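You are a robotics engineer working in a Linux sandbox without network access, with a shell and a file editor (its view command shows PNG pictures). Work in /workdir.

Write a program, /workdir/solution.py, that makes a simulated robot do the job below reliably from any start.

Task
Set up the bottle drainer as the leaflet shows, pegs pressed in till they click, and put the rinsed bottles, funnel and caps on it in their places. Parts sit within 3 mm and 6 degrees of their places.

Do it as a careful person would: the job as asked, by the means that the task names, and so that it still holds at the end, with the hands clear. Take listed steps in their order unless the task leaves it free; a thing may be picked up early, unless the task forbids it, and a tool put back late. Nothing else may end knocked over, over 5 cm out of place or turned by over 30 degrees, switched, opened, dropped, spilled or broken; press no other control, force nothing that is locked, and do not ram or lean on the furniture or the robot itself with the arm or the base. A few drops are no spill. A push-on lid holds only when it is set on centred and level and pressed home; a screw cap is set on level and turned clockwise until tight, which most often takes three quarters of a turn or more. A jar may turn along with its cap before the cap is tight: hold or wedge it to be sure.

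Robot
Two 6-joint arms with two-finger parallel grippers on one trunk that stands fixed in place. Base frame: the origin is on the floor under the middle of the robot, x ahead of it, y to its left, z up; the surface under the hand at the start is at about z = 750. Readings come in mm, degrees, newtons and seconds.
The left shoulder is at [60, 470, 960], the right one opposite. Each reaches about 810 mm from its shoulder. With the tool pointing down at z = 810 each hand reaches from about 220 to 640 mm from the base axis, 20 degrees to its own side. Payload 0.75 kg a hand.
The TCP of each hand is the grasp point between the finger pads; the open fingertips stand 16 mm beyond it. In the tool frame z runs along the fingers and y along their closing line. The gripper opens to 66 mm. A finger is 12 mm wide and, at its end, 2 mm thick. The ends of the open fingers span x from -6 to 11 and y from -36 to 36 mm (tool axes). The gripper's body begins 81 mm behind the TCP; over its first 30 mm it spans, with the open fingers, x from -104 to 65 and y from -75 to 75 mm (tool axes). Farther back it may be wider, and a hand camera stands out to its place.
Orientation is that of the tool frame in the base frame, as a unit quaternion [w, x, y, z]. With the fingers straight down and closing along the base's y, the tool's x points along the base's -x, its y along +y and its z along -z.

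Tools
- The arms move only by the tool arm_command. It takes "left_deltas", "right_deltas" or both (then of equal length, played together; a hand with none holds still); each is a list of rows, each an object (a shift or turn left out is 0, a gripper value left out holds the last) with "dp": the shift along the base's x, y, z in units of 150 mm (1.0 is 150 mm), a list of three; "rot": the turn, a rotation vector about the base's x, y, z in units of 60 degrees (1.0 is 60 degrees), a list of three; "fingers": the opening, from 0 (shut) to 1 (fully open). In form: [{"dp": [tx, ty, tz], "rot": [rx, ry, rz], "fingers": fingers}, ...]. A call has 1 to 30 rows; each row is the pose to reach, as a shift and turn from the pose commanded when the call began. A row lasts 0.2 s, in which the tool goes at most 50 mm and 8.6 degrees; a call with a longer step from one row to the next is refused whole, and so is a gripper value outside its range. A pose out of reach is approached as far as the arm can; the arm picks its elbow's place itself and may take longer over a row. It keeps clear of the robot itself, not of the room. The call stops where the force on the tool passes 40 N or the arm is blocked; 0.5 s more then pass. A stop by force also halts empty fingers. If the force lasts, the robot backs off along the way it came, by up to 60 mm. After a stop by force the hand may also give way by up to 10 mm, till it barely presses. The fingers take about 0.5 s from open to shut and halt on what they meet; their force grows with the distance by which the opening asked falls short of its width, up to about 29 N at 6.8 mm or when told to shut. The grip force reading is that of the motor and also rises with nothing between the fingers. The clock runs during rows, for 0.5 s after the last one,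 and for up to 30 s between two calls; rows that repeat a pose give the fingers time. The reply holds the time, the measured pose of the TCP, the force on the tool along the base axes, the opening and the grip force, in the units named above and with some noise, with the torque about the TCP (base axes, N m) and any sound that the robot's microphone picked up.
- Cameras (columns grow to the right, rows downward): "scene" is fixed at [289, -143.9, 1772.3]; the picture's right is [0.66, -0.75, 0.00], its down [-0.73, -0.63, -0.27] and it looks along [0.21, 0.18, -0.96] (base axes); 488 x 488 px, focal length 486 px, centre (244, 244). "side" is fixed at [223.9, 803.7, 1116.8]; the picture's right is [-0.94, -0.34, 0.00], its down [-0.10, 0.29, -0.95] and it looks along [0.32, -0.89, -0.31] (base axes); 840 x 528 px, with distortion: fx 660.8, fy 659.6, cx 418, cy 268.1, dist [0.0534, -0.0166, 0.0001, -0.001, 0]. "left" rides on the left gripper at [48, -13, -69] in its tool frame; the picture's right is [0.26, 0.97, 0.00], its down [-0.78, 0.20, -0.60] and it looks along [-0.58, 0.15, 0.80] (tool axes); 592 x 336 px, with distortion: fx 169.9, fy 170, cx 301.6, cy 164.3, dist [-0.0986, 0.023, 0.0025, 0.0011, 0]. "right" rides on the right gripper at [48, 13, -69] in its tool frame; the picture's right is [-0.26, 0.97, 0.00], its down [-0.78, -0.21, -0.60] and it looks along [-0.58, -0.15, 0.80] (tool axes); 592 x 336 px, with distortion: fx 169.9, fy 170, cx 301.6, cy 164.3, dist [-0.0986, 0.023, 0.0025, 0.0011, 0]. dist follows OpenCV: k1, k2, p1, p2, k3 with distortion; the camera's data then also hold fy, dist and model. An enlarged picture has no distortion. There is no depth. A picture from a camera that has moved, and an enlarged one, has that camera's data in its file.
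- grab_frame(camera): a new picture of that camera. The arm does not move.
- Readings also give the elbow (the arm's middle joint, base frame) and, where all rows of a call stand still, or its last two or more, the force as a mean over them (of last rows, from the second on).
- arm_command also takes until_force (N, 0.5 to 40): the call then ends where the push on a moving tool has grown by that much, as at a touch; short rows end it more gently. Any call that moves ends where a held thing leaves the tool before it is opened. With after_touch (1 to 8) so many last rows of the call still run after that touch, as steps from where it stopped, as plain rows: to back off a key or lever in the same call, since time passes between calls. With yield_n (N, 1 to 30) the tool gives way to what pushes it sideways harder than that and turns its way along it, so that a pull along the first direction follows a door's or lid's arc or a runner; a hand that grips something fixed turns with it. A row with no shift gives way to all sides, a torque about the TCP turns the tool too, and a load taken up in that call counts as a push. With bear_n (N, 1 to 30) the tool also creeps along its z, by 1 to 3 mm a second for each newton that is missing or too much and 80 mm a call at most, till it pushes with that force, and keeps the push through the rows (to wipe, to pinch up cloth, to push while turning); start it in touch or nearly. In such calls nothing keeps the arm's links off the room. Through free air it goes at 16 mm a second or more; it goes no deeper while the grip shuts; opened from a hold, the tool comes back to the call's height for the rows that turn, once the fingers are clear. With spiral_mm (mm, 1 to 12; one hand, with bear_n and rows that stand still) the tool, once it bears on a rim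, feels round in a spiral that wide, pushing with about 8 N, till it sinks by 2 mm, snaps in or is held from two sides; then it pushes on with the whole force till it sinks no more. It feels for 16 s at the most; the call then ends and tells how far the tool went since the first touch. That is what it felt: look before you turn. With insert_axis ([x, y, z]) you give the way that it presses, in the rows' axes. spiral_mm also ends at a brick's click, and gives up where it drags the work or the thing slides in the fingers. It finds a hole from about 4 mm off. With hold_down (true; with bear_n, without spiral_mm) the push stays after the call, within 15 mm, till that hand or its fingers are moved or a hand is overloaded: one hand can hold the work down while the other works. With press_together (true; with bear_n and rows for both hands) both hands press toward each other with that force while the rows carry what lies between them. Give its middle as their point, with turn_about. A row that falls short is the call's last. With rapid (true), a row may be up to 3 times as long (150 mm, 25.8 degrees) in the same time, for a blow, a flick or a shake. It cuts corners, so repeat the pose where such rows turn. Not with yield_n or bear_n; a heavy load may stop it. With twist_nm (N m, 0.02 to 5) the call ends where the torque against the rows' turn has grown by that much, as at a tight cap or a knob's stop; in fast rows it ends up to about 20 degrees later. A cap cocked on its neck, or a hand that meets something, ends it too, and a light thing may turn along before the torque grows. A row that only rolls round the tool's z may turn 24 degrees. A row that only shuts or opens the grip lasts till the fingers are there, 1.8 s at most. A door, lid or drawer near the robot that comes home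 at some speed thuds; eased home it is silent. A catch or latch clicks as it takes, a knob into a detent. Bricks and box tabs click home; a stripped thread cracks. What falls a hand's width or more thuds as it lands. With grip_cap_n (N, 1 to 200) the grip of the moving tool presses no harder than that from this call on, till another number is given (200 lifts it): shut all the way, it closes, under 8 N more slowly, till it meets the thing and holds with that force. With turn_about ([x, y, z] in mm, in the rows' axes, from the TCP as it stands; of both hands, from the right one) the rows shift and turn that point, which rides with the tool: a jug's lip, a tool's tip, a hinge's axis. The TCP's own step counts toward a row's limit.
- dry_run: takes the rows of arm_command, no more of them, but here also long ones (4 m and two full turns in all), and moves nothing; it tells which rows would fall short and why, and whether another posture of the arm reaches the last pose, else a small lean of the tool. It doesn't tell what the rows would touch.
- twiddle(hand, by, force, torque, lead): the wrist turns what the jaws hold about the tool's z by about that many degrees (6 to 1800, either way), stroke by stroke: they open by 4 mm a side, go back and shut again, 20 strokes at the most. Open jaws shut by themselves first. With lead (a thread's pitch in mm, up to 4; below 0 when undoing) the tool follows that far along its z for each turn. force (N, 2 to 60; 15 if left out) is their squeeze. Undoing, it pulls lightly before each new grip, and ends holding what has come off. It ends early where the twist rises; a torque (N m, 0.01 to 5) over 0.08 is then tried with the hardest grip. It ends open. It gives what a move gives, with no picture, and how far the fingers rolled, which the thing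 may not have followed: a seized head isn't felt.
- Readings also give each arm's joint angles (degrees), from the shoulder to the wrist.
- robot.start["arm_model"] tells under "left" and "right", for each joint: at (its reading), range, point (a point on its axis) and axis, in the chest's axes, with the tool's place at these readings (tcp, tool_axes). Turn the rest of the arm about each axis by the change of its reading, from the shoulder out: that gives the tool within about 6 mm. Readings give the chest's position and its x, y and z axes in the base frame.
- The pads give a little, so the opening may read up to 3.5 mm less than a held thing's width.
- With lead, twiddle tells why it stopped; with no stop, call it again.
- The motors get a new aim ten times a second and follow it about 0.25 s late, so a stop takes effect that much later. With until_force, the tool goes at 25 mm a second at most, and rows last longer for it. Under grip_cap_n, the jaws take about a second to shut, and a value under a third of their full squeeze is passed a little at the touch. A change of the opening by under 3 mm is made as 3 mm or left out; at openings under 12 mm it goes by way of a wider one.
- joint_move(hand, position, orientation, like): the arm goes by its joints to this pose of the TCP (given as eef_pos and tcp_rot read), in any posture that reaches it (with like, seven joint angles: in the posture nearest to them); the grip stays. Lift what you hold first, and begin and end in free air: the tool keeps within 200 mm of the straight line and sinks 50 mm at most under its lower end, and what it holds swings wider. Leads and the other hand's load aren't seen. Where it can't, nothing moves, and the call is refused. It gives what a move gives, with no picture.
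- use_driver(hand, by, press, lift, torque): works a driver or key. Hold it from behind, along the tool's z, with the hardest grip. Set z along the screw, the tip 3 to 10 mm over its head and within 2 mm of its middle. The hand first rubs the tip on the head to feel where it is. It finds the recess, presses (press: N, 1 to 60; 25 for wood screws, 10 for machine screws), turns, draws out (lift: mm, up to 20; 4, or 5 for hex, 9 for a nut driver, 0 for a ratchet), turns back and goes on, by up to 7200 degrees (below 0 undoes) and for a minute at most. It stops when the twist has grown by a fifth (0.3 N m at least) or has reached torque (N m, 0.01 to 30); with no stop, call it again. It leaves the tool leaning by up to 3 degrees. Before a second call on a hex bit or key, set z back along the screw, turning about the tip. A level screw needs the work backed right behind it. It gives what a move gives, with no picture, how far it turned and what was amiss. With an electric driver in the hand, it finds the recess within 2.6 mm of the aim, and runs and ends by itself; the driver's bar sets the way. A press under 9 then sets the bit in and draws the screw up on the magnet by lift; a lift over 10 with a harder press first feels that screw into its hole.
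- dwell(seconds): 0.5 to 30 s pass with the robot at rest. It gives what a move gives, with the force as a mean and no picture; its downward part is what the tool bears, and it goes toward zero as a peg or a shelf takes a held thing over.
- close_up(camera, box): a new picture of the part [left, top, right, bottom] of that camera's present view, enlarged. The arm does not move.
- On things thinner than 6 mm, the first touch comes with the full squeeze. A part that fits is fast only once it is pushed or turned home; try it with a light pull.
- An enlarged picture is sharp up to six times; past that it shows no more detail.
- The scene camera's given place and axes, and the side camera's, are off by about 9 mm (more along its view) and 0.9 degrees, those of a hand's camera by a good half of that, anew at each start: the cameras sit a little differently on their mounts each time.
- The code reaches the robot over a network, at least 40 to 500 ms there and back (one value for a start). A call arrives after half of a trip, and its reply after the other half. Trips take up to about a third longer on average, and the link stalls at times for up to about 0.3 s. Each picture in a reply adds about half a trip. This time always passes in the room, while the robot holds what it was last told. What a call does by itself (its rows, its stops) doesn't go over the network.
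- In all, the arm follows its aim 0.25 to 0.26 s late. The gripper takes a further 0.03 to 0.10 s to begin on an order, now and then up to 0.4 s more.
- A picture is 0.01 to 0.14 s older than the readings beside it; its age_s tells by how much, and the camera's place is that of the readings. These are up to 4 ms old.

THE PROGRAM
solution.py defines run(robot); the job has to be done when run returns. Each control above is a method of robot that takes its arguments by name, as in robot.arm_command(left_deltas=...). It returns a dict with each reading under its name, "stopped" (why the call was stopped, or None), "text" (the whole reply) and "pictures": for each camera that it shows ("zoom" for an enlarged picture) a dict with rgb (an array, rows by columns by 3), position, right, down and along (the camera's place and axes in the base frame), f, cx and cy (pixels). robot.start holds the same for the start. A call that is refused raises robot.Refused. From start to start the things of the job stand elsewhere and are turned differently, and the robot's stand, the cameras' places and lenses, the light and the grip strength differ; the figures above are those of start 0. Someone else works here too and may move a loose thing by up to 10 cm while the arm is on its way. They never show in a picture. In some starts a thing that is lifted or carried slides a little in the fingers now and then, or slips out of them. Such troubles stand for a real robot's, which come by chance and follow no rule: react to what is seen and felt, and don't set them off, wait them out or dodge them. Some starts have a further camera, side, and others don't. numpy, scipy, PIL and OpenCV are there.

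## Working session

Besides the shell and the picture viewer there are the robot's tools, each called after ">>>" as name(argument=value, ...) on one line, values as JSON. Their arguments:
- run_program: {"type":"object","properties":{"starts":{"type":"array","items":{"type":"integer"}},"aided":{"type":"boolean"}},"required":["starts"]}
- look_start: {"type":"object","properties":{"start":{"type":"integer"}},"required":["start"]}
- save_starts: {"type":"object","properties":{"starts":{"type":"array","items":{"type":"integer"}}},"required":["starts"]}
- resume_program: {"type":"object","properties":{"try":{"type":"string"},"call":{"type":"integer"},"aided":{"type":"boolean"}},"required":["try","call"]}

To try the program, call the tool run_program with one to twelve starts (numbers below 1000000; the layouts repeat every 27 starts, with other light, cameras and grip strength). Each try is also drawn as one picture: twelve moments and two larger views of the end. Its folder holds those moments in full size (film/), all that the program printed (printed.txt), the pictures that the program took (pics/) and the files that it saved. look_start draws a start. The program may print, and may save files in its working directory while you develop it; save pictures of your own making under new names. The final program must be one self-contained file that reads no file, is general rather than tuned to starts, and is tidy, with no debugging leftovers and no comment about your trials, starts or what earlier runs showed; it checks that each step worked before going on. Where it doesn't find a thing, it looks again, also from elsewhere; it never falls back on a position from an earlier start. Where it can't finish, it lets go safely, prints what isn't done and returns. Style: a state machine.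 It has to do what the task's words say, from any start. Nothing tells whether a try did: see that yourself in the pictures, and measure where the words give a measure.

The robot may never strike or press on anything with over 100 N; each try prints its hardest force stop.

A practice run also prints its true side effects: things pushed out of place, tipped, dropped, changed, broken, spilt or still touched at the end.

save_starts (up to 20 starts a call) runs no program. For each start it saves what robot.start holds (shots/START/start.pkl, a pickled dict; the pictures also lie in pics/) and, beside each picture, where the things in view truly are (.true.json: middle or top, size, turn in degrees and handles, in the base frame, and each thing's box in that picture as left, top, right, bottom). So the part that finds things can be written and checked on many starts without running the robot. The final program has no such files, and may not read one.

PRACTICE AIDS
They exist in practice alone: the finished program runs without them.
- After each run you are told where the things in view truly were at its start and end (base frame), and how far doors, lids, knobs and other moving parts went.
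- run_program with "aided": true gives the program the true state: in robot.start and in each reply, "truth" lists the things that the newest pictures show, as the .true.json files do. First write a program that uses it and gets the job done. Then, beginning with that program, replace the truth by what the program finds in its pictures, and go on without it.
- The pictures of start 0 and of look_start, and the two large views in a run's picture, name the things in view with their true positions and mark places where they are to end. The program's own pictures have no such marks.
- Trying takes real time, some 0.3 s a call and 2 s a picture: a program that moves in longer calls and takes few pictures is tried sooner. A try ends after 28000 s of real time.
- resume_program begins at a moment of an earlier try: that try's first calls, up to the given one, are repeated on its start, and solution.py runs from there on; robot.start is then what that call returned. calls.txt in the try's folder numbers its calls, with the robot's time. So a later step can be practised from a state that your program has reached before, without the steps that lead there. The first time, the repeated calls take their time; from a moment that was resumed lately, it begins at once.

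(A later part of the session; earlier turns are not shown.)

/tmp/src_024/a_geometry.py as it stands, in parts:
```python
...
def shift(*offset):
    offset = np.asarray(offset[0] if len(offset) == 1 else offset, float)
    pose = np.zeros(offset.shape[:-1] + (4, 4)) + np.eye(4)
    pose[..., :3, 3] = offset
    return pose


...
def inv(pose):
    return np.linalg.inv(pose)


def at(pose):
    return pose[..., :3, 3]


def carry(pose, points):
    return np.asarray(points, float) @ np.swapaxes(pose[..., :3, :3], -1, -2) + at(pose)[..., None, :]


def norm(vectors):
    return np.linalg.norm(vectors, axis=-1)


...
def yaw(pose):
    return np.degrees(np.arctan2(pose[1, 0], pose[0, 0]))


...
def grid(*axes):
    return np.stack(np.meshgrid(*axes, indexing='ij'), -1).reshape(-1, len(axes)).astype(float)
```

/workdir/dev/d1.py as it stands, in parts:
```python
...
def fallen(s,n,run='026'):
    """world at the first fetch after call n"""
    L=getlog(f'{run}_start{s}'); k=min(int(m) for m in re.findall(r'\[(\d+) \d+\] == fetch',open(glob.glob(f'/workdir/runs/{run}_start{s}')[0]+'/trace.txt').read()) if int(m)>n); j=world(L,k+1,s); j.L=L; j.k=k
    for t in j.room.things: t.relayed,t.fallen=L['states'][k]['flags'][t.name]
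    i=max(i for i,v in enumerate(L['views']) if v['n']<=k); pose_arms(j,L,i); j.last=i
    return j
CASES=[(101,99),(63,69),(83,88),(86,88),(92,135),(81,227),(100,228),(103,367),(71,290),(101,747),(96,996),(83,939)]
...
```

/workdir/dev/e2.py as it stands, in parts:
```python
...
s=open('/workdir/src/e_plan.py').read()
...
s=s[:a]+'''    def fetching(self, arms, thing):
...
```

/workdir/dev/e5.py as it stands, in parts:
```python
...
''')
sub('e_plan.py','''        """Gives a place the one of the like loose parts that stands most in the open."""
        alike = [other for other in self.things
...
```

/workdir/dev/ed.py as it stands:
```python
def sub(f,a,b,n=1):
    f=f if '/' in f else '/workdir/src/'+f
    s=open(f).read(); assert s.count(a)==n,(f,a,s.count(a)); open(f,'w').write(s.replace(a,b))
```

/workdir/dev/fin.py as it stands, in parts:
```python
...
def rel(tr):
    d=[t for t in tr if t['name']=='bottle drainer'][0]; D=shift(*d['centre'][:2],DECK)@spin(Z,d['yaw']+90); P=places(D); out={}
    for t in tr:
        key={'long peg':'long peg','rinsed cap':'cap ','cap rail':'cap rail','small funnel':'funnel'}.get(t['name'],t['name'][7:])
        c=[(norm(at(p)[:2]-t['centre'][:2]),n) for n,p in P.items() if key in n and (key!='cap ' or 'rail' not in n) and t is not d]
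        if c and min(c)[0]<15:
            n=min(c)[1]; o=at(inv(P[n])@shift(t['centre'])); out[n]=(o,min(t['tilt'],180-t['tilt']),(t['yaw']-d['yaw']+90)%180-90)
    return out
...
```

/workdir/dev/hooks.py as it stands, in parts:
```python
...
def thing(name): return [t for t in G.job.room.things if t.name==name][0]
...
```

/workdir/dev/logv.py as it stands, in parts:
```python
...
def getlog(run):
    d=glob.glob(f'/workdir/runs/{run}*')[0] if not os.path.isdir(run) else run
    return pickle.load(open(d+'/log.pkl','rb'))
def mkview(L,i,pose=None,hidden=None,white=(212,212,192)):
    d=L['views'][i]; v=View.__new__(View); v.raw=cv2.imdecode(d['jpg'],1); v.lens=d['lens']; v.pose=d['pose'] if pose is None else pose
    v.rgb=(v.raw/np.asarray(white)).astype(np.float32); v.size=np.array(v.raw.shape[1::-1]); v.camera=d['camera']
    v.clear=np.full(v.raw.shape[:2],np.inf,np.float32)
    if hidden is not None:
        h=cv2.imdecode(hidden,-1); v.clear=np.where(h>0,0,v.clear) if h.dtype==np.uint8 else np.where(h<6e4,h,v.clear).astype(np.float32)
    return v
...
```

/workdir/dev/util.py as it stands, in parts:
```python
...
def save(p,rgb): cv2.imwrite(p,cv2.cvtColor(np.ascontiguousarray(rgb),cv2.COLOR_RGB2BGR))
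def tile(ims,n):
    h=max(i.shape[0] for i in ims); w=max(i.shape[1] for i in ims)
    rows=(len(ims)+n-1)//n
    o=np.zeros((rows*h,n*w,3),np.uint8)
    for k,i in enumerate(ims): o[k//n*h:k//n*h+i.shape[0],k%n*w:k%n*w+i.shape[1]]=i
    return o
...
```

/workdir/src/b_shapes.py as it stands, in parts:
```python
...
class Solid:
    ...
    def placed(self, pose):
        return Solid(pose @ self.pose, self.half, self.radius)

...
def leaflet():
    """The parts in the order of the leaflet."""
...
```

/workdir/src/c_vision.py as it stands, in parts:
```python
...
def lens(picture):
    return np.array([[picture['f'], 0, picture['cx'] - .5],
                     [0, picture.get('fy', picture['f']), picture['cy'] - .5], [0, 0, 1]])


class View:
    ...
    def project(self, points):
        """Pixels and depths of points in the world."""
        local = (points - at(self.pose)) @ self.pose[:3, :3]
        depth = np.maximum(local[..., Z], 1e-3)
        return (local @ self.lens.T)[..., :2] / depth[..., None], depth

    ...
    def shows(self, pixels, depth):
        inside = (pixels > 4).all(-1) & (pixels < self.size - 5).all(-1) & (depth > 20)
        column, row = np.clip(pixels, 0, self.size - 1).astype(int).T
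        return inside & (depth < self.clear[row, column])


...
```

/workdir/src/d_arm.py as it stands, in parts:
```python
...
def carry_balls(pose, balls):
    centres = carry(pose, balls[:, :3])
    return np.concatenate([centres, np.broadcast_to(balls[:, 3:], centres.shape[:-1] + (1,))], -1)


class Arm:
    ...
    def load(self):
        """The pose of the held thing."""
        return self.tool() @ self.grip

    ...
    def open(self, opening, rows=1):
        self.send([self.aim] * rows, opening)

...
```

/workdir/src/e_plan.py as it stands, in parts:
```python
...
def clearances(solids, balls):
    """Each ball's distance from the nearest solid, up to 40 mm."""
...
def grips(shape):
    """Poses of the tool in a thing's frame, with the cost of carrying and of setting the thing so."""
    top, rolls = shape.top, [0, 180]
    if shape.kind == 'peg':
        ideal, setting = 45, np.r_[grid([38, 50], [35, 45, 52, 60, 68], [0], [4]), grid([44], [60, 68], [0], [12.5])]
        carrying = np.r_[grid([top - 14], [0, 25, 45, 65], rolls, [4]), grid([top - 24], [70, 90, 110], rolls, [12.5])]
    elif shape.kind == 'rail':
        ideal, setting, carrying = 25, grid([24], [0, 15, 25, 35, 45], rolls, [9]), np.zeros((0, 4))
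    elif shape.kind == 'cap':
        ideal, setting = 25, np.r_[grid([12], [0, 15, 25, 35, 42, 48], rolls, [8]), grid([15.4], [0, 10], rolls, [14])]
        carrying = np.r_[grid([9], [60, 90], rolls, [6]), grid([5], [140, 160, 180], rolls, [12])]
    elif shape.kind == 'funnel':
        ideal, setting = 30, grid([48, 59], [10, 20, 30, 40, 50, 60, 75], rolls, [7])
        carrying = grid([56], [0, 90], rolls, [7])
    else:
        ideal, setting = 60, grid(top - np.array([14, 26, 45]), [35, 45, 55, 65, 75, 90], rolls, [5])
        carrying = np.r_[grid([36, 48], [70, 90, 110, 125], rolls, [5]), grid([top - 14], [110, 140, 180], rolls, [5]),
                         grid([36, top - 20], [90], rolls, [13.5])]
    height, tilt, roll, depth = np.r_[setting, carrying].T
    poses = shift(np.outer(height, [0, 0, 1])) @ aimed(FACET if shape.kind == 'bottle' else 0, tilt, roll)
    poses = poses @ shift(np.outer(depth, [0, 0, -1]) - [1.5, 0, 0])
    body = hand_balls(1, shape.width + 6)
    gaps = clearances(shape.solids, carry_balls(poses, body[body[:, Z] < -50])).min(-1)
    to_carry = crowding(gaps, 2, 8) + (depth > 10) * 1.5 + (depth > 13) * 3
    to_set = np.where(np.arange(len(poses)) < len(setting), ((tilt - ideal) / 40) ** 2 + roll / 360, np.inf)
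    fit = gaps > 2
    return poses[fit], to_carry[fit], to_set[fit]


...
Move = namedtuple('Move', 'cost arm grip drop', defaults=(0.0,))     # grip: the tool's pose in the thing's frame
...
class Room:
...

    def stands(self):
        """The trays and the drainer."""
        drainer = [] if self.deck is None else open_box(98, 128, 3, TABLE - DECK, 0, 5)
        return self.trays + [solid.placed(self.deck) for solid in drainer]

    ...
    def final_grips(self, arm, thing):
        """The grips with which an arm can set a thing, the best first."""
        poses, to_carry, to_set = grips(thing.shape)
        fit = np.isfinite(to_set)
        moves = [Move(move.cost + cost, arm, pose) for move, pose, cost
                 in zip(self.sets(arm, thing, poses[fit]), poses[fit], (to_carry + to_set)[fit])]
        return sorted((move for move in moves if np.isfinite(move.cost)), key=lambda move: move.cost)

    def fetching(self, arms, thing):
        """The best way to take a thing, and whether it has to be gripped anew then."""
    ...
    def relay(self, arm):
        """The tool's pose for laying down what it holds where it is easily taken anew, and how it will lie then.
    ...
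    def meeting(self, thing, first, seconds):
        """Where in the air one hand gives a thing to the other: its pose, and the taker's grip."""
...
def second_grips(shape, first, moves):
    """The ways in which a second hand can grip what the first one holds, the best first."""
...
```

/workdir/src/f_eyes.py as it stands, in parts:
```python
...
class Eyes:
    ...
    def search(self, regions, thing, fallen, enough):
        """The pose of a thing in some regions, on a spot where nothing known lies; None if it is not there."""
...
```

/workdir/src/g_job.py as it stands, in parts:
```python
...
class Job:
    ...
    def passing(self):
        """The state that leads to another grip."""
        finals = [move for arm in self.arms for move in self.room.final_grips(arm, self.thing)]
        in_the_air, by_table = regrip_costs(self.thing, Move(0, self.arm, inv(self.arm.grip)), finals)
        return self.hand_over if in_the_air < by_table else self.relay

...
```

View /workdir/v/log.png

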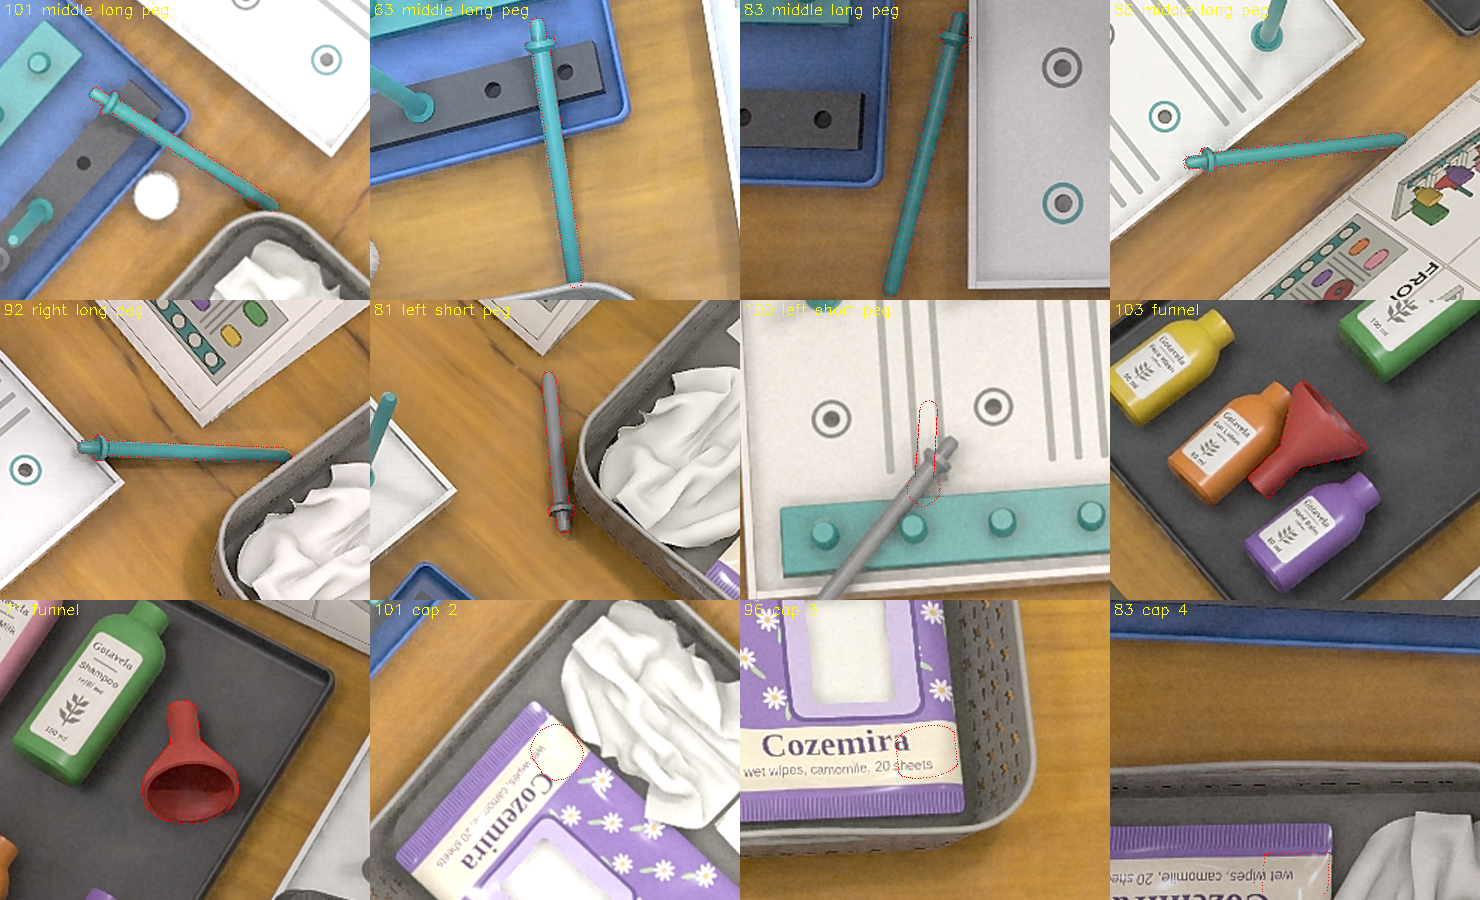

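```bash
cd /workdir/runs; ls | wc -l; grep -H "TROUBLE" 0[12]*/trace.txt | grep -v "026_" | grep -i "left the\|slid\|slip\|leaves\|no longer\|lost\|dropped\|held" | cut -c1-200 | head -40; echo; grep -h "reply:" 0[12]*/trace.txt | sed 's/^\[[0-9 ]*\] *//' | sed 's/[0-9.]\+/N/g' | sort | uniq -c | sort -rn | head -20 | cut -c1-250
```

```text
83
016_start19/trace.txt:[238 453] TROUBLE survey cap rail the right arm was stopped: stopped in row 7 (right hand): the held thing left the tool; the commanded pose is now the measured one
019_start32/trace.txt:[193 305] TROUBLE fetch cap rail the right arm was stopped: stopped in row 4 (right hand): the held thing left the tool; the commanded pose is now the measured one
021_start59/trace.txt:[493 777] TROUBLE align cap 1 the cap 1 has left the fingers
024_start103/trace.txt:[367 514] TROUBLE align funnel the right arm was stopped: stopped in row 20 (right hand): the held thing left the tool; the commanded pose is now the measured one
024_start88/trace.txt:[152 304] TROUBLE fetch cap rail the right arm was stopped: stopped in row 4 (right hand): the held thing left the tool; the commanded pose is now the measured one
024_start88/trace.txt:[314 617] TROUBLE align green bottle the green bottle has slid in the fingers

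    787 reply: stops so far: N, the hardest at N N
    336 reply: heard: snap
     14 reply: stops so far: N, the hardest at N N | stopped in row N (right hand): the force on the tool passed its limit at N N (the readings are from after the stop); the commanded pose is now the measured one
      8 reply: heard: thud
      5 reply: stopped in row N (right hand): the held thing left the tool; the commanded pose is now the measured one
      3 reply: heard: snap | stops so far: N, the hardest at N N
      2 reply: heard: thud, thud
      1 reply: stops so far: N, the hardest at N N | stopped in row N (right hand): the held thing left the tool; the commanded pose is now the measured one
      1 reply: heard: pop
```

```bash
cd /workdir/dev; export OMP_NUM_THREADS=1 OPENBLAS_NUM_THREADS=1; cat fin.py; python fin.py 026 2>&1 | tail -70 | cut -c1-160
```

```text
"""python fin.py RUN: true offsets of the placed things at the end (aided runs), with the program's own estimate"""
from logv import *
def places(room_deck):
    return {t.name:room_deck@t.place@shift(0,0,t.shape.middle[Z]) for t in leaflet()}
def rel(tr):
    d=[t for t in tr if t['name']=='bottle drainer'][0]; D=shift(*d['centre'][:2],DECK)@spin(Z,d['yaw']+90); P=places(D); out={}
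    for t in tr:
        key={'long peg':'long peg','rinsed cap':'cap ','cap rail':'cap rail','small funnel':'funnel'}.get(t['name'],t['name'][7:])
        c=[(norm(at(p)[:2]-t['centre'][:2]),n) for n,p in P.items() if key in n and (key!='cap ' or 'rail' not in n) and t is not d]
        if c and min(c)[0]<15:
            n=min(c)[1]; o=at(inv(P[n])@shift(t['centre'])); out[n]=(o,min(t['tilt'],180-t['tilt']),(t['yaw']-d['yaw']+90)%180-90)
    return out
if __name__=='__main__':
  for d in sorted(glob.glob(f'/workdir/runs/{sys.argv[1]}*'),key=lambda d:int(d.split('start')[1])):
    L=getlog(d); tr=[v['truth'] for v in L['views'] if v['camera']=='scene' and v['truth'] and v['truth'][0]['name']=='bottle drainer'][-1]
    st=L['states'][max(L['states'])]['things']; T={t.name:t for t in leaflet()}; s=''
    for n,(o,tilt,turn) in rel(tr).items():
        s+=f' | {n[:2] if "peg" in n else n.split()[0][:3]+n[4:5]*("cap" in n)} {o[0]:.1f},{o[1]:.1f} t{tilt}'
        if st[n][1] is not None and 'peg' not in n:
            e=inv(T[n].place)@st[n][1]; m=carry(e,[T[n].shape.middle])[0]
            s+=f' ({m[0]:.1f},{m[1]:.1f} t{np.degrees(np.arccos(min(1,e[2,2]))):.0f})'+(f' y{turn:.0f}({(yaw(e)+90)%180-90:.0f})' if 'bottle' in n else '')
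    print(d.split('start')[1],s)
63  | capr -0.0,0.8 t0 (0.1,-0.1 t0) | le -0.4,0.0 t1
71  | capr 0.0,-1.2 t0 (0.6,0.5 t1) | pin -0.4,1.0 t0 (0.2,1.4 t0) y0(-0) | cap1 0.5,-2.2 t0 (0.5,-1.5 t0) | gre 0.4,0.0 t0 (0.7,0.9 t1) y-4(-2) | cap2 0.3,-2.2
81  | capr -0.3,-0.4 t0 (-0.3,0.3 t0) | pin -1.3,0.4 t0 (-0.1,0.3 t0) y0(-1) | cap1 -1.6,-0.0 t0 (-1.0,0.1 t0) | gre 0.7,1.7 t0 (0.5,0.7 t0) y-1(-0) | cap2 0.0,
83  | capr -0.0,-0.2 t0 (-0.4,-0.3 t0) | pin -1.4,-0.0 t0 (0.2,0.3 t0) y1(0) | cap1 -1.5,-0.2 t0 (-1.3,-0.4 t0) | cap2 -0.8,0.8 t0 (-0.5,0.6 t0) | ora -1.4,-1.2
86  | capr -1.0,-0.5 t0 (-0.5,-0.4 t0) | pin -0.9,1.0 t0 (-0.3,0.1 t0) y-1(0) | cap1 -1.1,0.6 t0 (0.2,0.4 t0) | cap2 -0.6,0.6 t0 (-0.4,-0.0 t1) | ora -0.9,0.7 t
88  | capr 1.0,0.8 t0 (0.1,-0.3 t0) | pin -0.4,0.0 t0 (-0.4,0.5 t0) y0(-1) | cap1 0.4,0.8 t0 (0.1,1.2 t1) | gre -0.6,-0.0 t0 (-0.1,1.6 t0) y0(-0) | cap2 1.2,0.8
92  | capr -0.1,0.9 t0 (0.5,0.6 t1) | pin 0.9,0.1 t0 (0.3,0.6 t0) y0(1) | cap1 0.0,1.1 t0 (-0.0,1.1 t0) | ora -0.2,0.8 t0 (-0.7,0.9 t0) y-1(1) | cap2 0.0,2.0 t0
96  | capr -0.1,-0.7 t0 (0.1,-0.3 t1) | pin -0.3,1.1 t0 (0.7,0.2 t0) y-1(-2) | cap2 -0.3,-1.6 t0 (0.3,-1.5 t0) | gre -0.7,0.9 t0 (-0.1,0.4 t1) y-2(-3) | cap1 0.
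100  | capr 0.0,2.0 t0 (-0.1,-0.3 t0) | pin 1.0,0.0 t0 (0.5,0.9 t0) y-1(0) | cap1 1.0,3.0 t0 (0.4,1.8 t2) | gre -1.0,1.0 t0 (0.4,1.7 t1) y-3(-3) | cap3 1.0,1.0 
101  | capr -0.1,0.7 t0 (0.3,0.3 t0) | pin -0.6,0.1 t0 (0.5,-0.1 t1) y0(-0) | cap1 0.5,0.8 t0 (0.9,0.7 t0) | ora -0.7,0.6 t0 (0.4,0.6 t0) y0(0) | pur 0.0,0.4 t0
103  | capr -0.0,-0.8 t0 (0.5,0.3 t0) | pin -0.6,0.0 t0 (0.1,0.4 t0) y-1(-1) | cap1 -0.5,-1.8 t0 (-0.4,-0.9 t0) | cap2 -0.2,0.2 t0 (0.3,0.3 t0) | ora -1.6,-0.8 
104  | capr 0.0,0.0 t0 (0.1,0.6 t0) | pin 0.0,0.0 t0 (-0.1,0.2 t0) y-1(-1) | cap4 0.0,1.0 t0 (-0.0,0.8 t0) | gre -2.0,0.0 t0 (-1.4,0.2 t0) y-1(-1) | cap5 -2.0,-
```

```bash
cd /workdir/dev; export OMP_NUM_THREADS=1 OPENBLAS_NUM_THREADS=1; cat > stat.py <<'E'
from fin import *
rows={}
for run in sys.argv[1:]:
  for d in sorted(glob.glob(f'/workdir/runs/{run}*')):
    L=getlog(d); tr=[v['truth'] for v in L['views'] if v['camera']=='scene' and v['truth'] and v['truth'][0]['name']=='bottle drainer'][-1]
    st=L['states'][max(L['states'])]['things']; T={t.name:t for t in leaflet()}
    for n,(o,tilt,turn) in rel(tr).items():
        if st[n][1] is None or not st[n][3]: continue
        e=inv(T[n].place)@st[n][1]; m=carry(e,[T[n].shape.middle])[0]; k=n if 'bottle' in n else T[n].shape.kind
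        rows.setdefault(k,[]).append((o[0],o[1],norm(o[:2]),tilt,turn,m[0],m[1],(yaw(e)+90)%180-90,int(d.split('start')[1])))
for k,r in rows.items():
    r=np.array(r); print('%-14s n%d mean'%(k,len(r)),r[:,:2].mean(0),'sd',r[:,:2].std(0),'max',np.sort(r[:,2])[-3:],'est err sd',(r[:,:2]-r[:,5:7]).std(0),'tiltmax',r[:,3].max())
    if 'bottle' in k: print('     yaw',r[:,4].astype(int),'\n     est',r[:,7].round().astype(int))
E
mv stat.py stats.py; python stats.py 024 026
```

```text
rail           n24 mean [0.09 0.19] sd [0.49 0.78] max [1.26 1.32 2.  ] est err sd [0.51 0.8 ] tiltmax 0.0
pink bottle    n23 mean [-0.34  0.09] sd [0.69 0.58] max [1.36 1.36 1.42] est err sd [0.65 0.57] tiltmax 0.0
     yaw [ 1 -1  0  0  0 -1  0  0  0  0  0 -1 -1  0 -1 -1  0  0  1 -1  0  0 -1] 
     est [ 0  0  0  0  0 -1 -1  0 -1  1  0  0  0  0 -1 -1  0 -1  0  0 -1  1 -2]
cap            n89 mean [ 0.09 -0.05] sd [0.79 1.12] max [3.16 3.16 3.22] est err sd [0.54 0.52] tiltmax 0.0
green bottle   n18 mean [-0.41  0.13] sd [0.81 0.8 ] max [1.84 2.   2.01] est err sd [0.73 0.66] tiltmax 1.0
     yaw [-2 -2  0 -2 -2 -3  0 -1  0 -1  0  3 -3 -1 -4 -1  0 -2] 
     est [-1 -2 -1  0  0 -2 -1 -1  0 -2  1  4 -3 -1 -2  0  0 -3]
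orange bottle  n21 mean [-0.46 -0.02] sd [0.79 0.77] max [1.78 1.82 2.26] est err sd [0.57 0.54] tiltmax 1.0
     yaw [-2 -1 -2 -1  0  0  0  0 -1 -1 -2  0 -2 -1  2 -1 -1  0 -1 -1  0] 
     est [-2 -1 -2 -1  0  0  1  2  0  0  0  0 -1 -1  3 -1 -1  1  1  1  0]
purple bottle  n20 mean [-0.56 -0.02] sd [0.59 0.63] max [1.24 1.24 2.3 ] est err sd [0.43 0.37] tiltmax 1.0
     yaw [ 1 -1 -1  0 -1 -1 -1 -1 -3 -2  1 -5  1  2  0  1  1 -1 -1  1] 
     est [ 0 -1 -1  1 -2  0  0  1 -1 -1  2 -5  0  2  0  2 -1  1  0  2]
yellow bottle  n19 mean [-0.63 -0.2 ] sd [0.57 0.55] max [1.64 1.66 1.78] est err sd [0.49 0.43] tiltmax 1.0
     yaw [ 1  0  0 -3 -2 -1  0 -1 -1  1  4  0  0 -1  1 -1 -1 -1 -2] 
     est [ 0  1  0 -3 -2 -1 -3 -3 -1  0  0  1  1 -1 -1 -3  0 -2 -2]
funnel         n17 mean [-0.58 -0.17] sd [0.56 0.86] max [1.86 2.22 2.23] est err sd [0.39 0.66] tiltmax 0.0
peg            n63 mean [-0.06 -0.05] sd [0.64 0.5 ] max [1.39 1.4  3.04] est err sd [0.68 0.65] tiltmax 3.0
```

```bash
cd /workdir/dev; export OMP_NUM_THREADS=1 OPENBLAS_NUM_THREADS=1; cat > capst.py <<'E'
import glob,re,sys,numpy as np
np.set_printoptions(precision=2,suppress=True,linewidth=200)
rows=[]
for run in sys.argv[2:]:
  for d in sorted(glob.glob(f'/workdir/runs/{run}*')):
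    last=None; g=''
    for l in open(d+'/trace.txt'):
        if 'measure slide' in l: last=l
        if '== let_go' in l: g=l.split('let_go')[1].split('cpu')[0]
        if ' seat [' in l and re.search(sys.argv[1],g):
            f=lambda s:np.array(s.split(),float)
            seat=f(re.search(r'seat \[(.*?)\]',l)[1]); off=f(re.search(r'offset \[(.*?)\]',last)[1]); turn=f(re.search(r'turn \[(.*?)\]',last)[1]); miss=f(re.search(r'miss \[(.*?)\]',l)[1])
            rows.append((d[-12:],l.split(']')[0],g,off,turn,seat,miss))
if __name__=='__main__':
  M=np.array([r[6] for r in rows]); print(len(rows),'miss pct',np.percentile(M[:,0],[50,75,90,97]),np.percentile(M[:,1],[50,75,90,97]))
  for r in rows:
    if r[6][0]>1.9 or r[6][1]>3: print(*r[:3],'held',r[3],r[4],'seat',r[5][[0,1,5]])
E
python capst.py 'cap \d' 024 025 026
```

```text
114 miss pct [1.06 1.64 2.79 3.65] [0.36 0.55 0.77 1.16]
024_start101 [597 848  cap 1 right h12 tilt15 head15 roll0  held [ 0.1 -0.7  2.4] [ 0.  -0.5  0.1] seat [ 2.74 -0.29  0.13]
024_start101 [619 868  cap 1 right h13 tilt15 head16 roll0  held [ 0.3 -0.8  2.8] [-0.1 -0.1 -0.1] seat [ 1.9  -1.98 -0.14]
024_start101 [697 956  cap 3 right h13 tilt15 head30 roll0  held [-0.4  0.1  0.7] [-0.2 -0.2  0. ] seat [-1.87  1.66  0.02]
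024_start104 [549 910  cap 2 right h13 tilt16 head15 roll0  held [ 0.3 -0.   3.8] [ 0.3 -1.3 -0.1] seat [ 3.33  0.69 -0.08]
/024_start63 [651 857  cap 4 right h13 tilt25 head15 roll0  held [0.7 0.1 3.8] [-0.  -0.   0.1] seat [-2.43  1.04  0.09]
/024_start63 [668 869  cap 4 right h12 tilt24 head15 roll0  held [-0.6 -0.5  2.3] [-0.3  0.5  0. ] seat [-2.79 -0.45  0.04]
/024_start81 [606 883  cap 2 right h13 tilt35 head45 roll0  held [ 1.  -0.1  4.4] [ 0.1 -0.5 -0.3] seat [ 3.91  0.77 -0.27]
/024_start81 [623 896  cap 2 right h13 tilt36 head45 roll0  held [-0.4 -1.1  1.6] [-0.6 -0.   0.1] seat [ 0.13 -2.3   0.11]
/024_start84 [624 894  cap 4 right h12 tilt17 head14 roll0  held [ 0.5 -0.1  3.1] [-0.2  0.5  0.8] seat [1.37 3.37 0.84]
/024_start84 [666 939  cap 5 right h13 tilt16 head33 roll0  held [ 0.6 -0.4  2.7] [-0.1 -0.2 -0.3] seat [ 1.51  1.72 -0.28]
/024_start88 [606 1156  cap 3 right h12 tilt16 head30 roll0  held [-0.6  0.2  3. ] [-0.   0.1 -0.1] seat [ 1.4   1.69 -0.05]
/024_start88 [674 1263  cap 5 right h12 tilt16 head33 roll0  held [-0.6 -0.2  1.5] [-0.2  0.3  0.1] seat [-0.52  2.13  0.07]
/024_start92 [603 932  cap 4 right h13 tilt17 head19 roll0  held [-0.6  0.1  3.5] [-0.8  0.5  0.3] seat [0.43 2.   0.29]
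026_start100 [1310 2309  cap 4 right h13 tilt16 head74 roll0  held [ 0.6 -0.2  2.5] [-0.2 -0.4 -0. ] seat [ 2.47  2.44 -0.02]
026_start100 [1327 2323  cap 4 right h13 tilt17 head74 roll0  held [-0.1  0.2  2.9] [-0.4 -0.3  0. ] seat [1.51 1.28 0.02]
026_start103 [1170 2162  cap 3 right h12 tilt16 head34 roll0  held [ 0.1 -0.1  2.8] [-0.  -0.1  0.1] seat [0.37 1.88 0.14]
026_start103 [1197 2194  cap 4 right h13 tilt16 head14 roll0  held [0.3 0.1 3.1] [ 0.  -0.8 -0.4] seat [ 2.51  1.37 -0.42]
/026_start71 [758 1125  cap 5 right h12 tilt15 head34 roll0  held [0.3 0.  2.8] [-0.3 -0.3 -0. ] seat [ 0.85  2.54 -0.  ]
/026_start71 [781 1144  cap 5 right h11 tilt16 head35 roll0  held [0.1 0.1 4.9] [-0.2 -0.  -0.1] seat [-0.42 -2.19 -0.13]
/026_start88 [677 1245  cap 5 right h13 tilt16 head33 roll0  held [0.2 0.1 3. ] [-0.1  0.  -0. ] seat [ 1.14  3.6  -0.01]
/026_start88 [698 1270  cap 5 right h13 tilt17 head34 roll0  held [ 0.  -0.6  3.8] [-0.5 -0.2 -0.1] seat [ 1.89  2.87 -0.07]
/026_start96 [920 1720  cap 1 right h12 tilt48 head0 roll0  held [-0.6 -0.3  1.7] [-0.4  0.1  0.3] seat [-2.72 -0.41  0.29]
/026_start96 [940 1738  cap 1 right h13 tilt48 head-0 roll0  held [0.2 0.3 6.7] [ 0.1 -0.5  0.4] seat [-3.42 -2.05 -0.07]
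```

```bash
cd /workdir/dev; export OMP_NUM_THREADS=1 OPENBLAS_NUM_THREADS=1; grep -H "pop" ../runs/0[12]*/trace.txt | cut -c1-120; cat > d2.py <<'E'
from replay import *
import re
CAPS=[(101,747,(-37,-58,8)),(83,939,(25,-42,8)),(92,648,(-129,-132,-12)),(104,582,(-62,-35,22)),(96,996,(-22,-106,14))]
if __name__=='__main__':
  ims=[]
  for s,n,p in CAPS:
    L=getlog(f'026_start{s}'); D=L['states'][max(k for k in L['states'] if k<=n)]['deck']; P=carry(D,[p])[0]
    ids=[i for i,v in enumerate(L['views']) if v['n']>n]; pick=[]
    for cam in ('scene','left','right'):
        c=[]
        for i in ids[:26]:
            if L['views'][i]['camera']==cam:
                v=mkview(L,i); u,d=v.project(P[None])
                if v.shows(u,d)[0]: c.append((v.lens[0,0]/d[0],i))
        if c: pick.append(max(c)[1])
    for i in pick+[None]*(3-len(pick)):
        if i is None: ims.append(np.zeros((200,200,3),np.uint8)); continue
        v=mkview(L,i); u,d=v.project(P[None]); r=int(45*v.lens[0,0]/d[0]); im=cv2.getRectSubPix(v.raw,(2*r,2*r),tuple(u[0])); im=cv2.resize(im,(240,240),interpolation=cv2.INTER_CUBIC); cv2.putText(im,f'{s} {v.camera} {i} {r/45:.1f}',(3,14),0,.5,(255,0,0),1); ims.append(im)
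  save('/workdir/v/log.png',tile(ims,6))
E
python d2.py
```

```text
../runs/016_start7/trace.txt:[406 786]   reply: heard: pop
```

View /workdir/v/log.png

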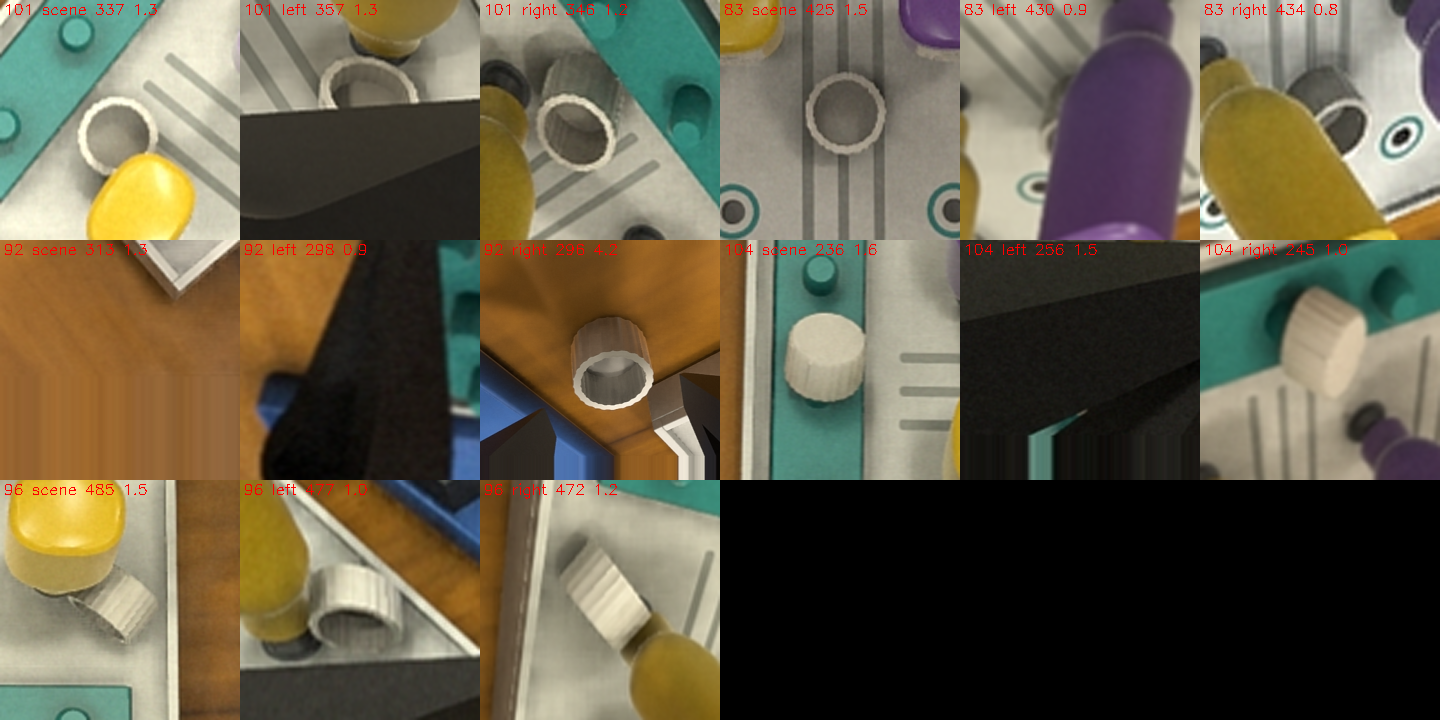

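```bash
cd /workdir/runs; for d in 019_* 02[0-4]_*; do grep TROUBLE $d/trace.txt | head -4 | sed "s/^/$d /" | cut -c1-150; done | head -70
```

```text
019_start32 [193 305] TROUBLE fetch cap rail the right arm was stopped: stopped in row 4 (right hand): the held thing left the tool; the commanded pos
019_start32 [209 329] TROUBLE fetch cap rail the fingers did not close on the cap rail
019_start32 [224 353] TROUBLE fetch cap rail the fingers did not close on the cap rail
019_start32 [239 377] TROUBLE fetch cap rail the fingers did not close on the cap rail
019_start34 [288 419] TROUBLE press right short peg the right short peg did not snap in
019_start36 [37 79] TROUBLE calibrate None the left camera did not see the drainer well
019_start36 [73 154] TROUBLE calibrate None the left camera did not see the drainer well
019_start36 [94 192] TROUBLE calibrate None the right camera did not see the drainer well
019_start36 [130 267] TROUBLE calibrate None the left camera did not see the drainer well
019_start38 [271 432] TROUBLE press right short peg the right short peg did not snap in
019_start38 [314 516] TROUBLE fetch funnel the funnel is not where it was
019_start39 [159 299] TROUBLE fetch cap rail the fingers do not get round the cap rail
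019_start39 [172 321] TROUBLE fetch cap rail the cap rail is not where it was
019_start39 [182 339] TROUBLE fetch cap rail the cap rail is not where it was
019_start39 [192 358] TROUBLE fetch cap rail the cap rail is not where it was
019_start41 [56 110] TROUBLE press left long peg the left long peg did not snap in
019_start41 [744 988] TROUBLE adjust yellow bottle the fingers did not close on the yellow bottle
019_start43 [95 236] TROUBLE press left long peg the left long peg did not snap in
019_start43 [296 598] TROUBLE press right short peg the right short peg did not snap in
019_start44 [22 46] TROUBLE calibrate None the right camera did not see the drainer well
019_start44 [154 296] TROUBLE press right long peg the right long peg did not snap in
019_start44 [330 572] TROUBLE press right short peg the right short peg did not snap in
019_start44 [655 1170] TROUBLE fetch cap 3 the cap 3 is not where it was
019_start47 [23 50] TROUBLE calibrate None the right camera did not see the drainer well
019_start47 [46 103] TROUBLE calibrate None the right camera did not see the drainer well
019_start47 [69 156] TROUBLE calibrate None the right camera did not see the drainer well
019_start47 [92 205] TROUBLE calibrate None the right camera did not see the drainer well
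019_start48 [21 39] TROUBLE calibrate None the right camera did not see the drainer well
019_start48 [41 74] TROUBLE calibrate None the right camera did not see the drainer well
019_start48 [61 108] TROUBLE calibrate None the right camera did not see the drainer well
019_start48 [81 142] TROUBLE calibrate None the right camera did not see the drainer well
019_start49 [114 246] TROUBLE press middle long peg the middle long peg did not snap in
019_start49 [692 1218] TROUBLE fetch cap 4 the cap 4 is not where it was
019_start50 [131 224] TROUBLE press right long peg the right long peg did not snap in
019_start50 [157 252] TROUBLE fetch cap rail the right arm was stopped: stopped in row 7 (right hand): the force on the tool passed its limit at 40 N 
019_start50 [219 360] TROUBLE press left short peg the left short peg did not snap in
021_start59 [493 777] TROUBLE align cap 1 the cap 1 has left the fingers
021_start59 [537 842] TROUBLE fetch cap 2 the cap 2 is not where it was
021_start63 [548 771] TROUBLE align cap 3 there is no free way for the right arm
021_start63 [551 772] TROUBLE align cap 3 there is no free way for the right arm
021_start63 [554 774] TROUBLE align cap 3 there is no free way for the right arm
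021_start63 [557 776] TROUBLE align cap 3 there is no free way for the right arm
021_start65 [37 88] TROUBLE calibrate None the left camera did not see the drainer well
021_start65 [73 173] TROUBLE calibrate None the left camera did not see the drainer well
021_start65 [109 258] TROUBLE calibrate None the left camera did not see the drainer well
021_start65 [145 344] TROUBLE calibrate None the left camera did not see the drainer well
021_start68 [115 195] TROUBLE press middle long peg the middle long peg did not snap in
021_start68 [255 409] TROUBLE press middle short peg the middle short peg did not snap in
021_start70 [86 187] TROUBLE press left long peg the left long peg did not snap in
021_start70 [153 282] TROUBLE press right long peg the right long peg did not snap in
021_start70 [192 316] TROUBLE press right long peg the right long peg did not snap in
021_start70 [220 340] TROUBLE press right long peg the right long peg did not snap in
021_start71 [37 79] TROUBLE calibrate None the left camera did not see the drainer well
021_start71 [73 155] TROUBLE calibrate None the left camera did not see the drainer well
021_start71 [109 231] TROUBLE calibrate None the left camera did not see the drainer well
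021_start71 [145 306] TROUBLE calibrate None the left camera did not see the drainer well
021_start74 [55 105] TROUBLE press left long peg the left long peg did not snap in
021_start74 [75 122] TROUBLE press left long peg the left long peg did not snap in
021_start74 [137 187] TROUBLE press middle long peg the middle long peg did not snap in
021_start74 [612 841] TROUBLE fetch cap 1 the cap 1 is not where it was
021_start79 [122 204] TROUBLE press right long peg the right long peg did not snap in
021_start80 [100 162] TROUBLE press middle long peg the middle long peg did not snap in
024_start101 [406 597] TROUBLE lower pink bottle the pink bottle did not go down over its peg
024_start103 [126 230] TROUBLE press middle long peg the middle long peg did not snap in
024_start103 [367 514] TROUBLE align funnel the right arm was stopped: stopped in row 20 (right hand): the held thing left the tool; the commanded pos
024_start103 [387 546] TROUBLE seek funnel the funnel is not to be seen
024_start103 [406 579] TROUBLE seek funnel the funnel is not to be seen
024_start63 [264 365] TROUBLE fetch funnel the funnel is not where it was
024_start71 [437 689] TROUBLE fetch orange bottle the orange bottle is not where it was
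024_start83 [231 427] TROUBLE press right short peg the right short peg did not snap in
```

```bash
cd /workdir/dev; export OMP_NUM_THREADS=1 OPENBLAS_NUM_THREADS=1; python - <<'E'
from ed import sub
sub('e_plan.py','''        carrying = np.r_[grid([top - 14], [0, 25, 45, 65], rolls, [4]), grid([top - 24], [70, 90, 110], rolls, [12.5])]
''','''        carrying = np.r_[grid([top - 14], [0, 25, 45, 65], rolls, [4]),
                         grid([20, top / 2 + 10, top - 24], [55, 70, 90, 110, 125], rolls, [12.5])]
''')
sub('e_plan.py','''        carrying = grid([56], [0, 90], rolls, [7])
''','''        carrying = np.r_[grid([56], [0, 90], rolls, [7]), grid([48, 58], [50, 70, 90, 110], rolls, [12])]
''')
sub('e_plan.py','''    def stands(self):
''','''    def admits(self, shape, poses):
        """Whether a thing can be at some poses; the backdrop may stand farther back than is reckoned with."""
        solids = self.furniture + self.stands() + [solid.placed(shift(50, 0, 0)) for solid in self.backdrop]
        return clearances(solids, carry_balls(poses, shape.balls)).min(-1) > -7

    def make_way(self, thing):
        """Takes the backdrop to stand behind a thing that has fallen there."""
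        balls = carry_balls(thing.pose, thing.shape.balls)
        for k in range(len(self.backdrop)):
            while clearances(self.backdrop[k:k + 1], balls).min() < -3:
                self.backdrop[k] = self.backdrop[k].placed(shift(3, 0, 0))

    def stands(self):
''')
E
cat > d3.py <<'E'
from d1 import *
import multiprocessing as mp
def one(c):
    s,n=c; j=fallen(s,n); t=j.thing; R=j.room; out=f'{s} {t.name} admits {R.admits(t.shape,t.pose)} '
    if not R.admits(t.shape,t.pose): return out
    b=[at(x.pose)[X] for x in R.backdrop]; R.make_way(t); out+=str([at(x.pose)[X]-y for x,y in zip(R.backdrop,b)]); t0=time.time()
    try:
        for _ in range(3):
            m,p=R.fetching(j.arms,t); g=m.grip; out+=' | %.1f %s h%.0f tilt%.0f'%(m.cost,m.arm.name,at(g@shift(1.5,0,12))[Z],np.degrees(np.arccos(-g[Z,Z])))
            if not p: break
            j.arm=m.arm; m.arm.held,m.arm.grip=t,inv(g); t.pose=None
            if j.passing()==j.relay:
                tool,t.pose=R.relay(m.arm); m.arm.held=None; t.relayed=True; out+=' relay'
            else:
                first=Move(0,m.arm,g); sec=second_grips(t.shape,first,R.final_grips(m.arm.partner,t)); pose,grip=R.meeting(t,first,sec[:8]); out+=' meet %s'%(at(pose)-at(R.deck)).round(); break
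    except Trouble as e: out+=' '+str(e)
    return out+' %.0fs'%(time.time()-t0)
if __name__=='__main__':
    with mp.Pool(2) as p: print('\n'.join(p.map(one,CASES,1)))
E
python d3.py
```

```text
101 middle long peg admits True [np.float64(0.0), np.float64(33.0)] | 7.0 right h76 tilt110 relay | 2.3 right h44 tilt68 4s
63 middle long peg admits True [np.float64(0.0), np.float64(9.0)] | 4.3 right h20 tilt110 meet [-116.  105.  194.] 3s
83 middle long peg admits True [np.float64(0.0), np.float64(36.0)] | 6.6 right h108 tilt110 meet [-138. -189.  206.] 2s
86 middle long peg admits True [np.float64(42.0), np.float64(0.0)] | 21.3 left h76 tilt90 meet [-101.   67.  198.] 2s
92 right long peg admits False 
81 left short peg admits True [np.float64(39.0), np.float64(45.0)] | 14.3 right h20 tilt125 meet [-107.  -43.  237.] 1s
100 left short peg admits False 
103 funnel admits True [np.float64(0.0), np.float64(0.0)] | 8.5 left h48 tilt110 relay | 6.5 left h56 tilt60 17s
71 funnel admits True [np.float64(0.0), np.float64(0.0)] | 6.6 left h48 tilt110 relay | 2.3 right h56 tilt50 21s
101 cap 2 admits False 
96 cap 3 admits False 
83 cap 4 admits False 
```

```bash
cd /workdir/dev; export OMP_NUM_THREADS=1 OPENBLAS_NUM_THREADS=1; sed -i 's/^    if not R.admits(t.shape,t.pose): return out/    if "cap" in t.name or s==100: return out/; s/R.make_way(t); //' d3.py; python d3.py; cat > d4.py <<'E'
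from replay import *
L=getlog('026_start92'); st=L['states'][max(L['states'])]; print(st['centre'],[(at(p),h) for p,h,r in st['solids']['backdrop']])
E
python d4.py; python - <<'E'
import json,glob
for s in (0,2,5,9,11,15,19,20):
    f=glob.glob(f'/workdir/shots/{s}/pics/*scene.true.json')
    if f: d=json.load(open(f[0])); d=d if isinstance(d,list) else d.get('things',d); print(s,[t['name'] for t in d if 'cap' not in t['name'] and 'bottle' not in t['name'] and 'peg' not in t['name']])
E
```

```text
101 middle long peg admits True [np.float64(0.0), np.float64(0.0)] | 7.2 right h20 tilt90 relay | 2.3 right h44 tilt68 4s
63 middle long peg admits True [np.float64(0.0), np.float64(0.0)] | 4.3 right h20 tilt110 meet [-116.  105.  194.] 3s
83 middle long peg admits True [np.float64(0.0), np.float64(0.0)] | 54.3 right h20 tilt90 meet [ -77. -126.  204.] 2s
86 middle long peg admits True [np.float64(0.0), np.float64(0.0)] | 48.0 left h20 tilt110 meet [-110.  -98.  229.] 2s
92 right long peg admits False [np.float64(0.0), np.float64(0.0)] | 58.0 right h20 tilt125 relay | 2.3 right h44 tilt68 4s
81 left short peg admits True [np.float64(0.0), np.float64(0.0)] no hand can bring the left short peg to its place 1s
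100 left short peg admits False 
103 funnel admits True [np.float64(0.0), np.float64(0.0)] | 8.5 left h48 tilt110 relay | 6.5 left h56 tilt60 17s
71 funnel admits True [np.float64(0.0), np.float64(0.0)] | 6.6 left h48 tilt110 relay | 2.3 right h56 tilt50 21s
101 cap 2 admits False 
96 cap 3 admits False 
83 cap 4 admits False 
[500.13 -36.77] [(array([699.77,  49.38, 873.2 ]), array([ 30., 255., 145.])), (array([ 743.32, -342.87,  792.5 ]), array([175. , 142.5,  42.5]))]
0 ['small funnel']
2 ['small funnel']
5 ['small funnel']
9 ['small funnel']
11 ['small funnel']
15 ['small funnel']
19 ['small funnel']
20 ['small funnel']
```

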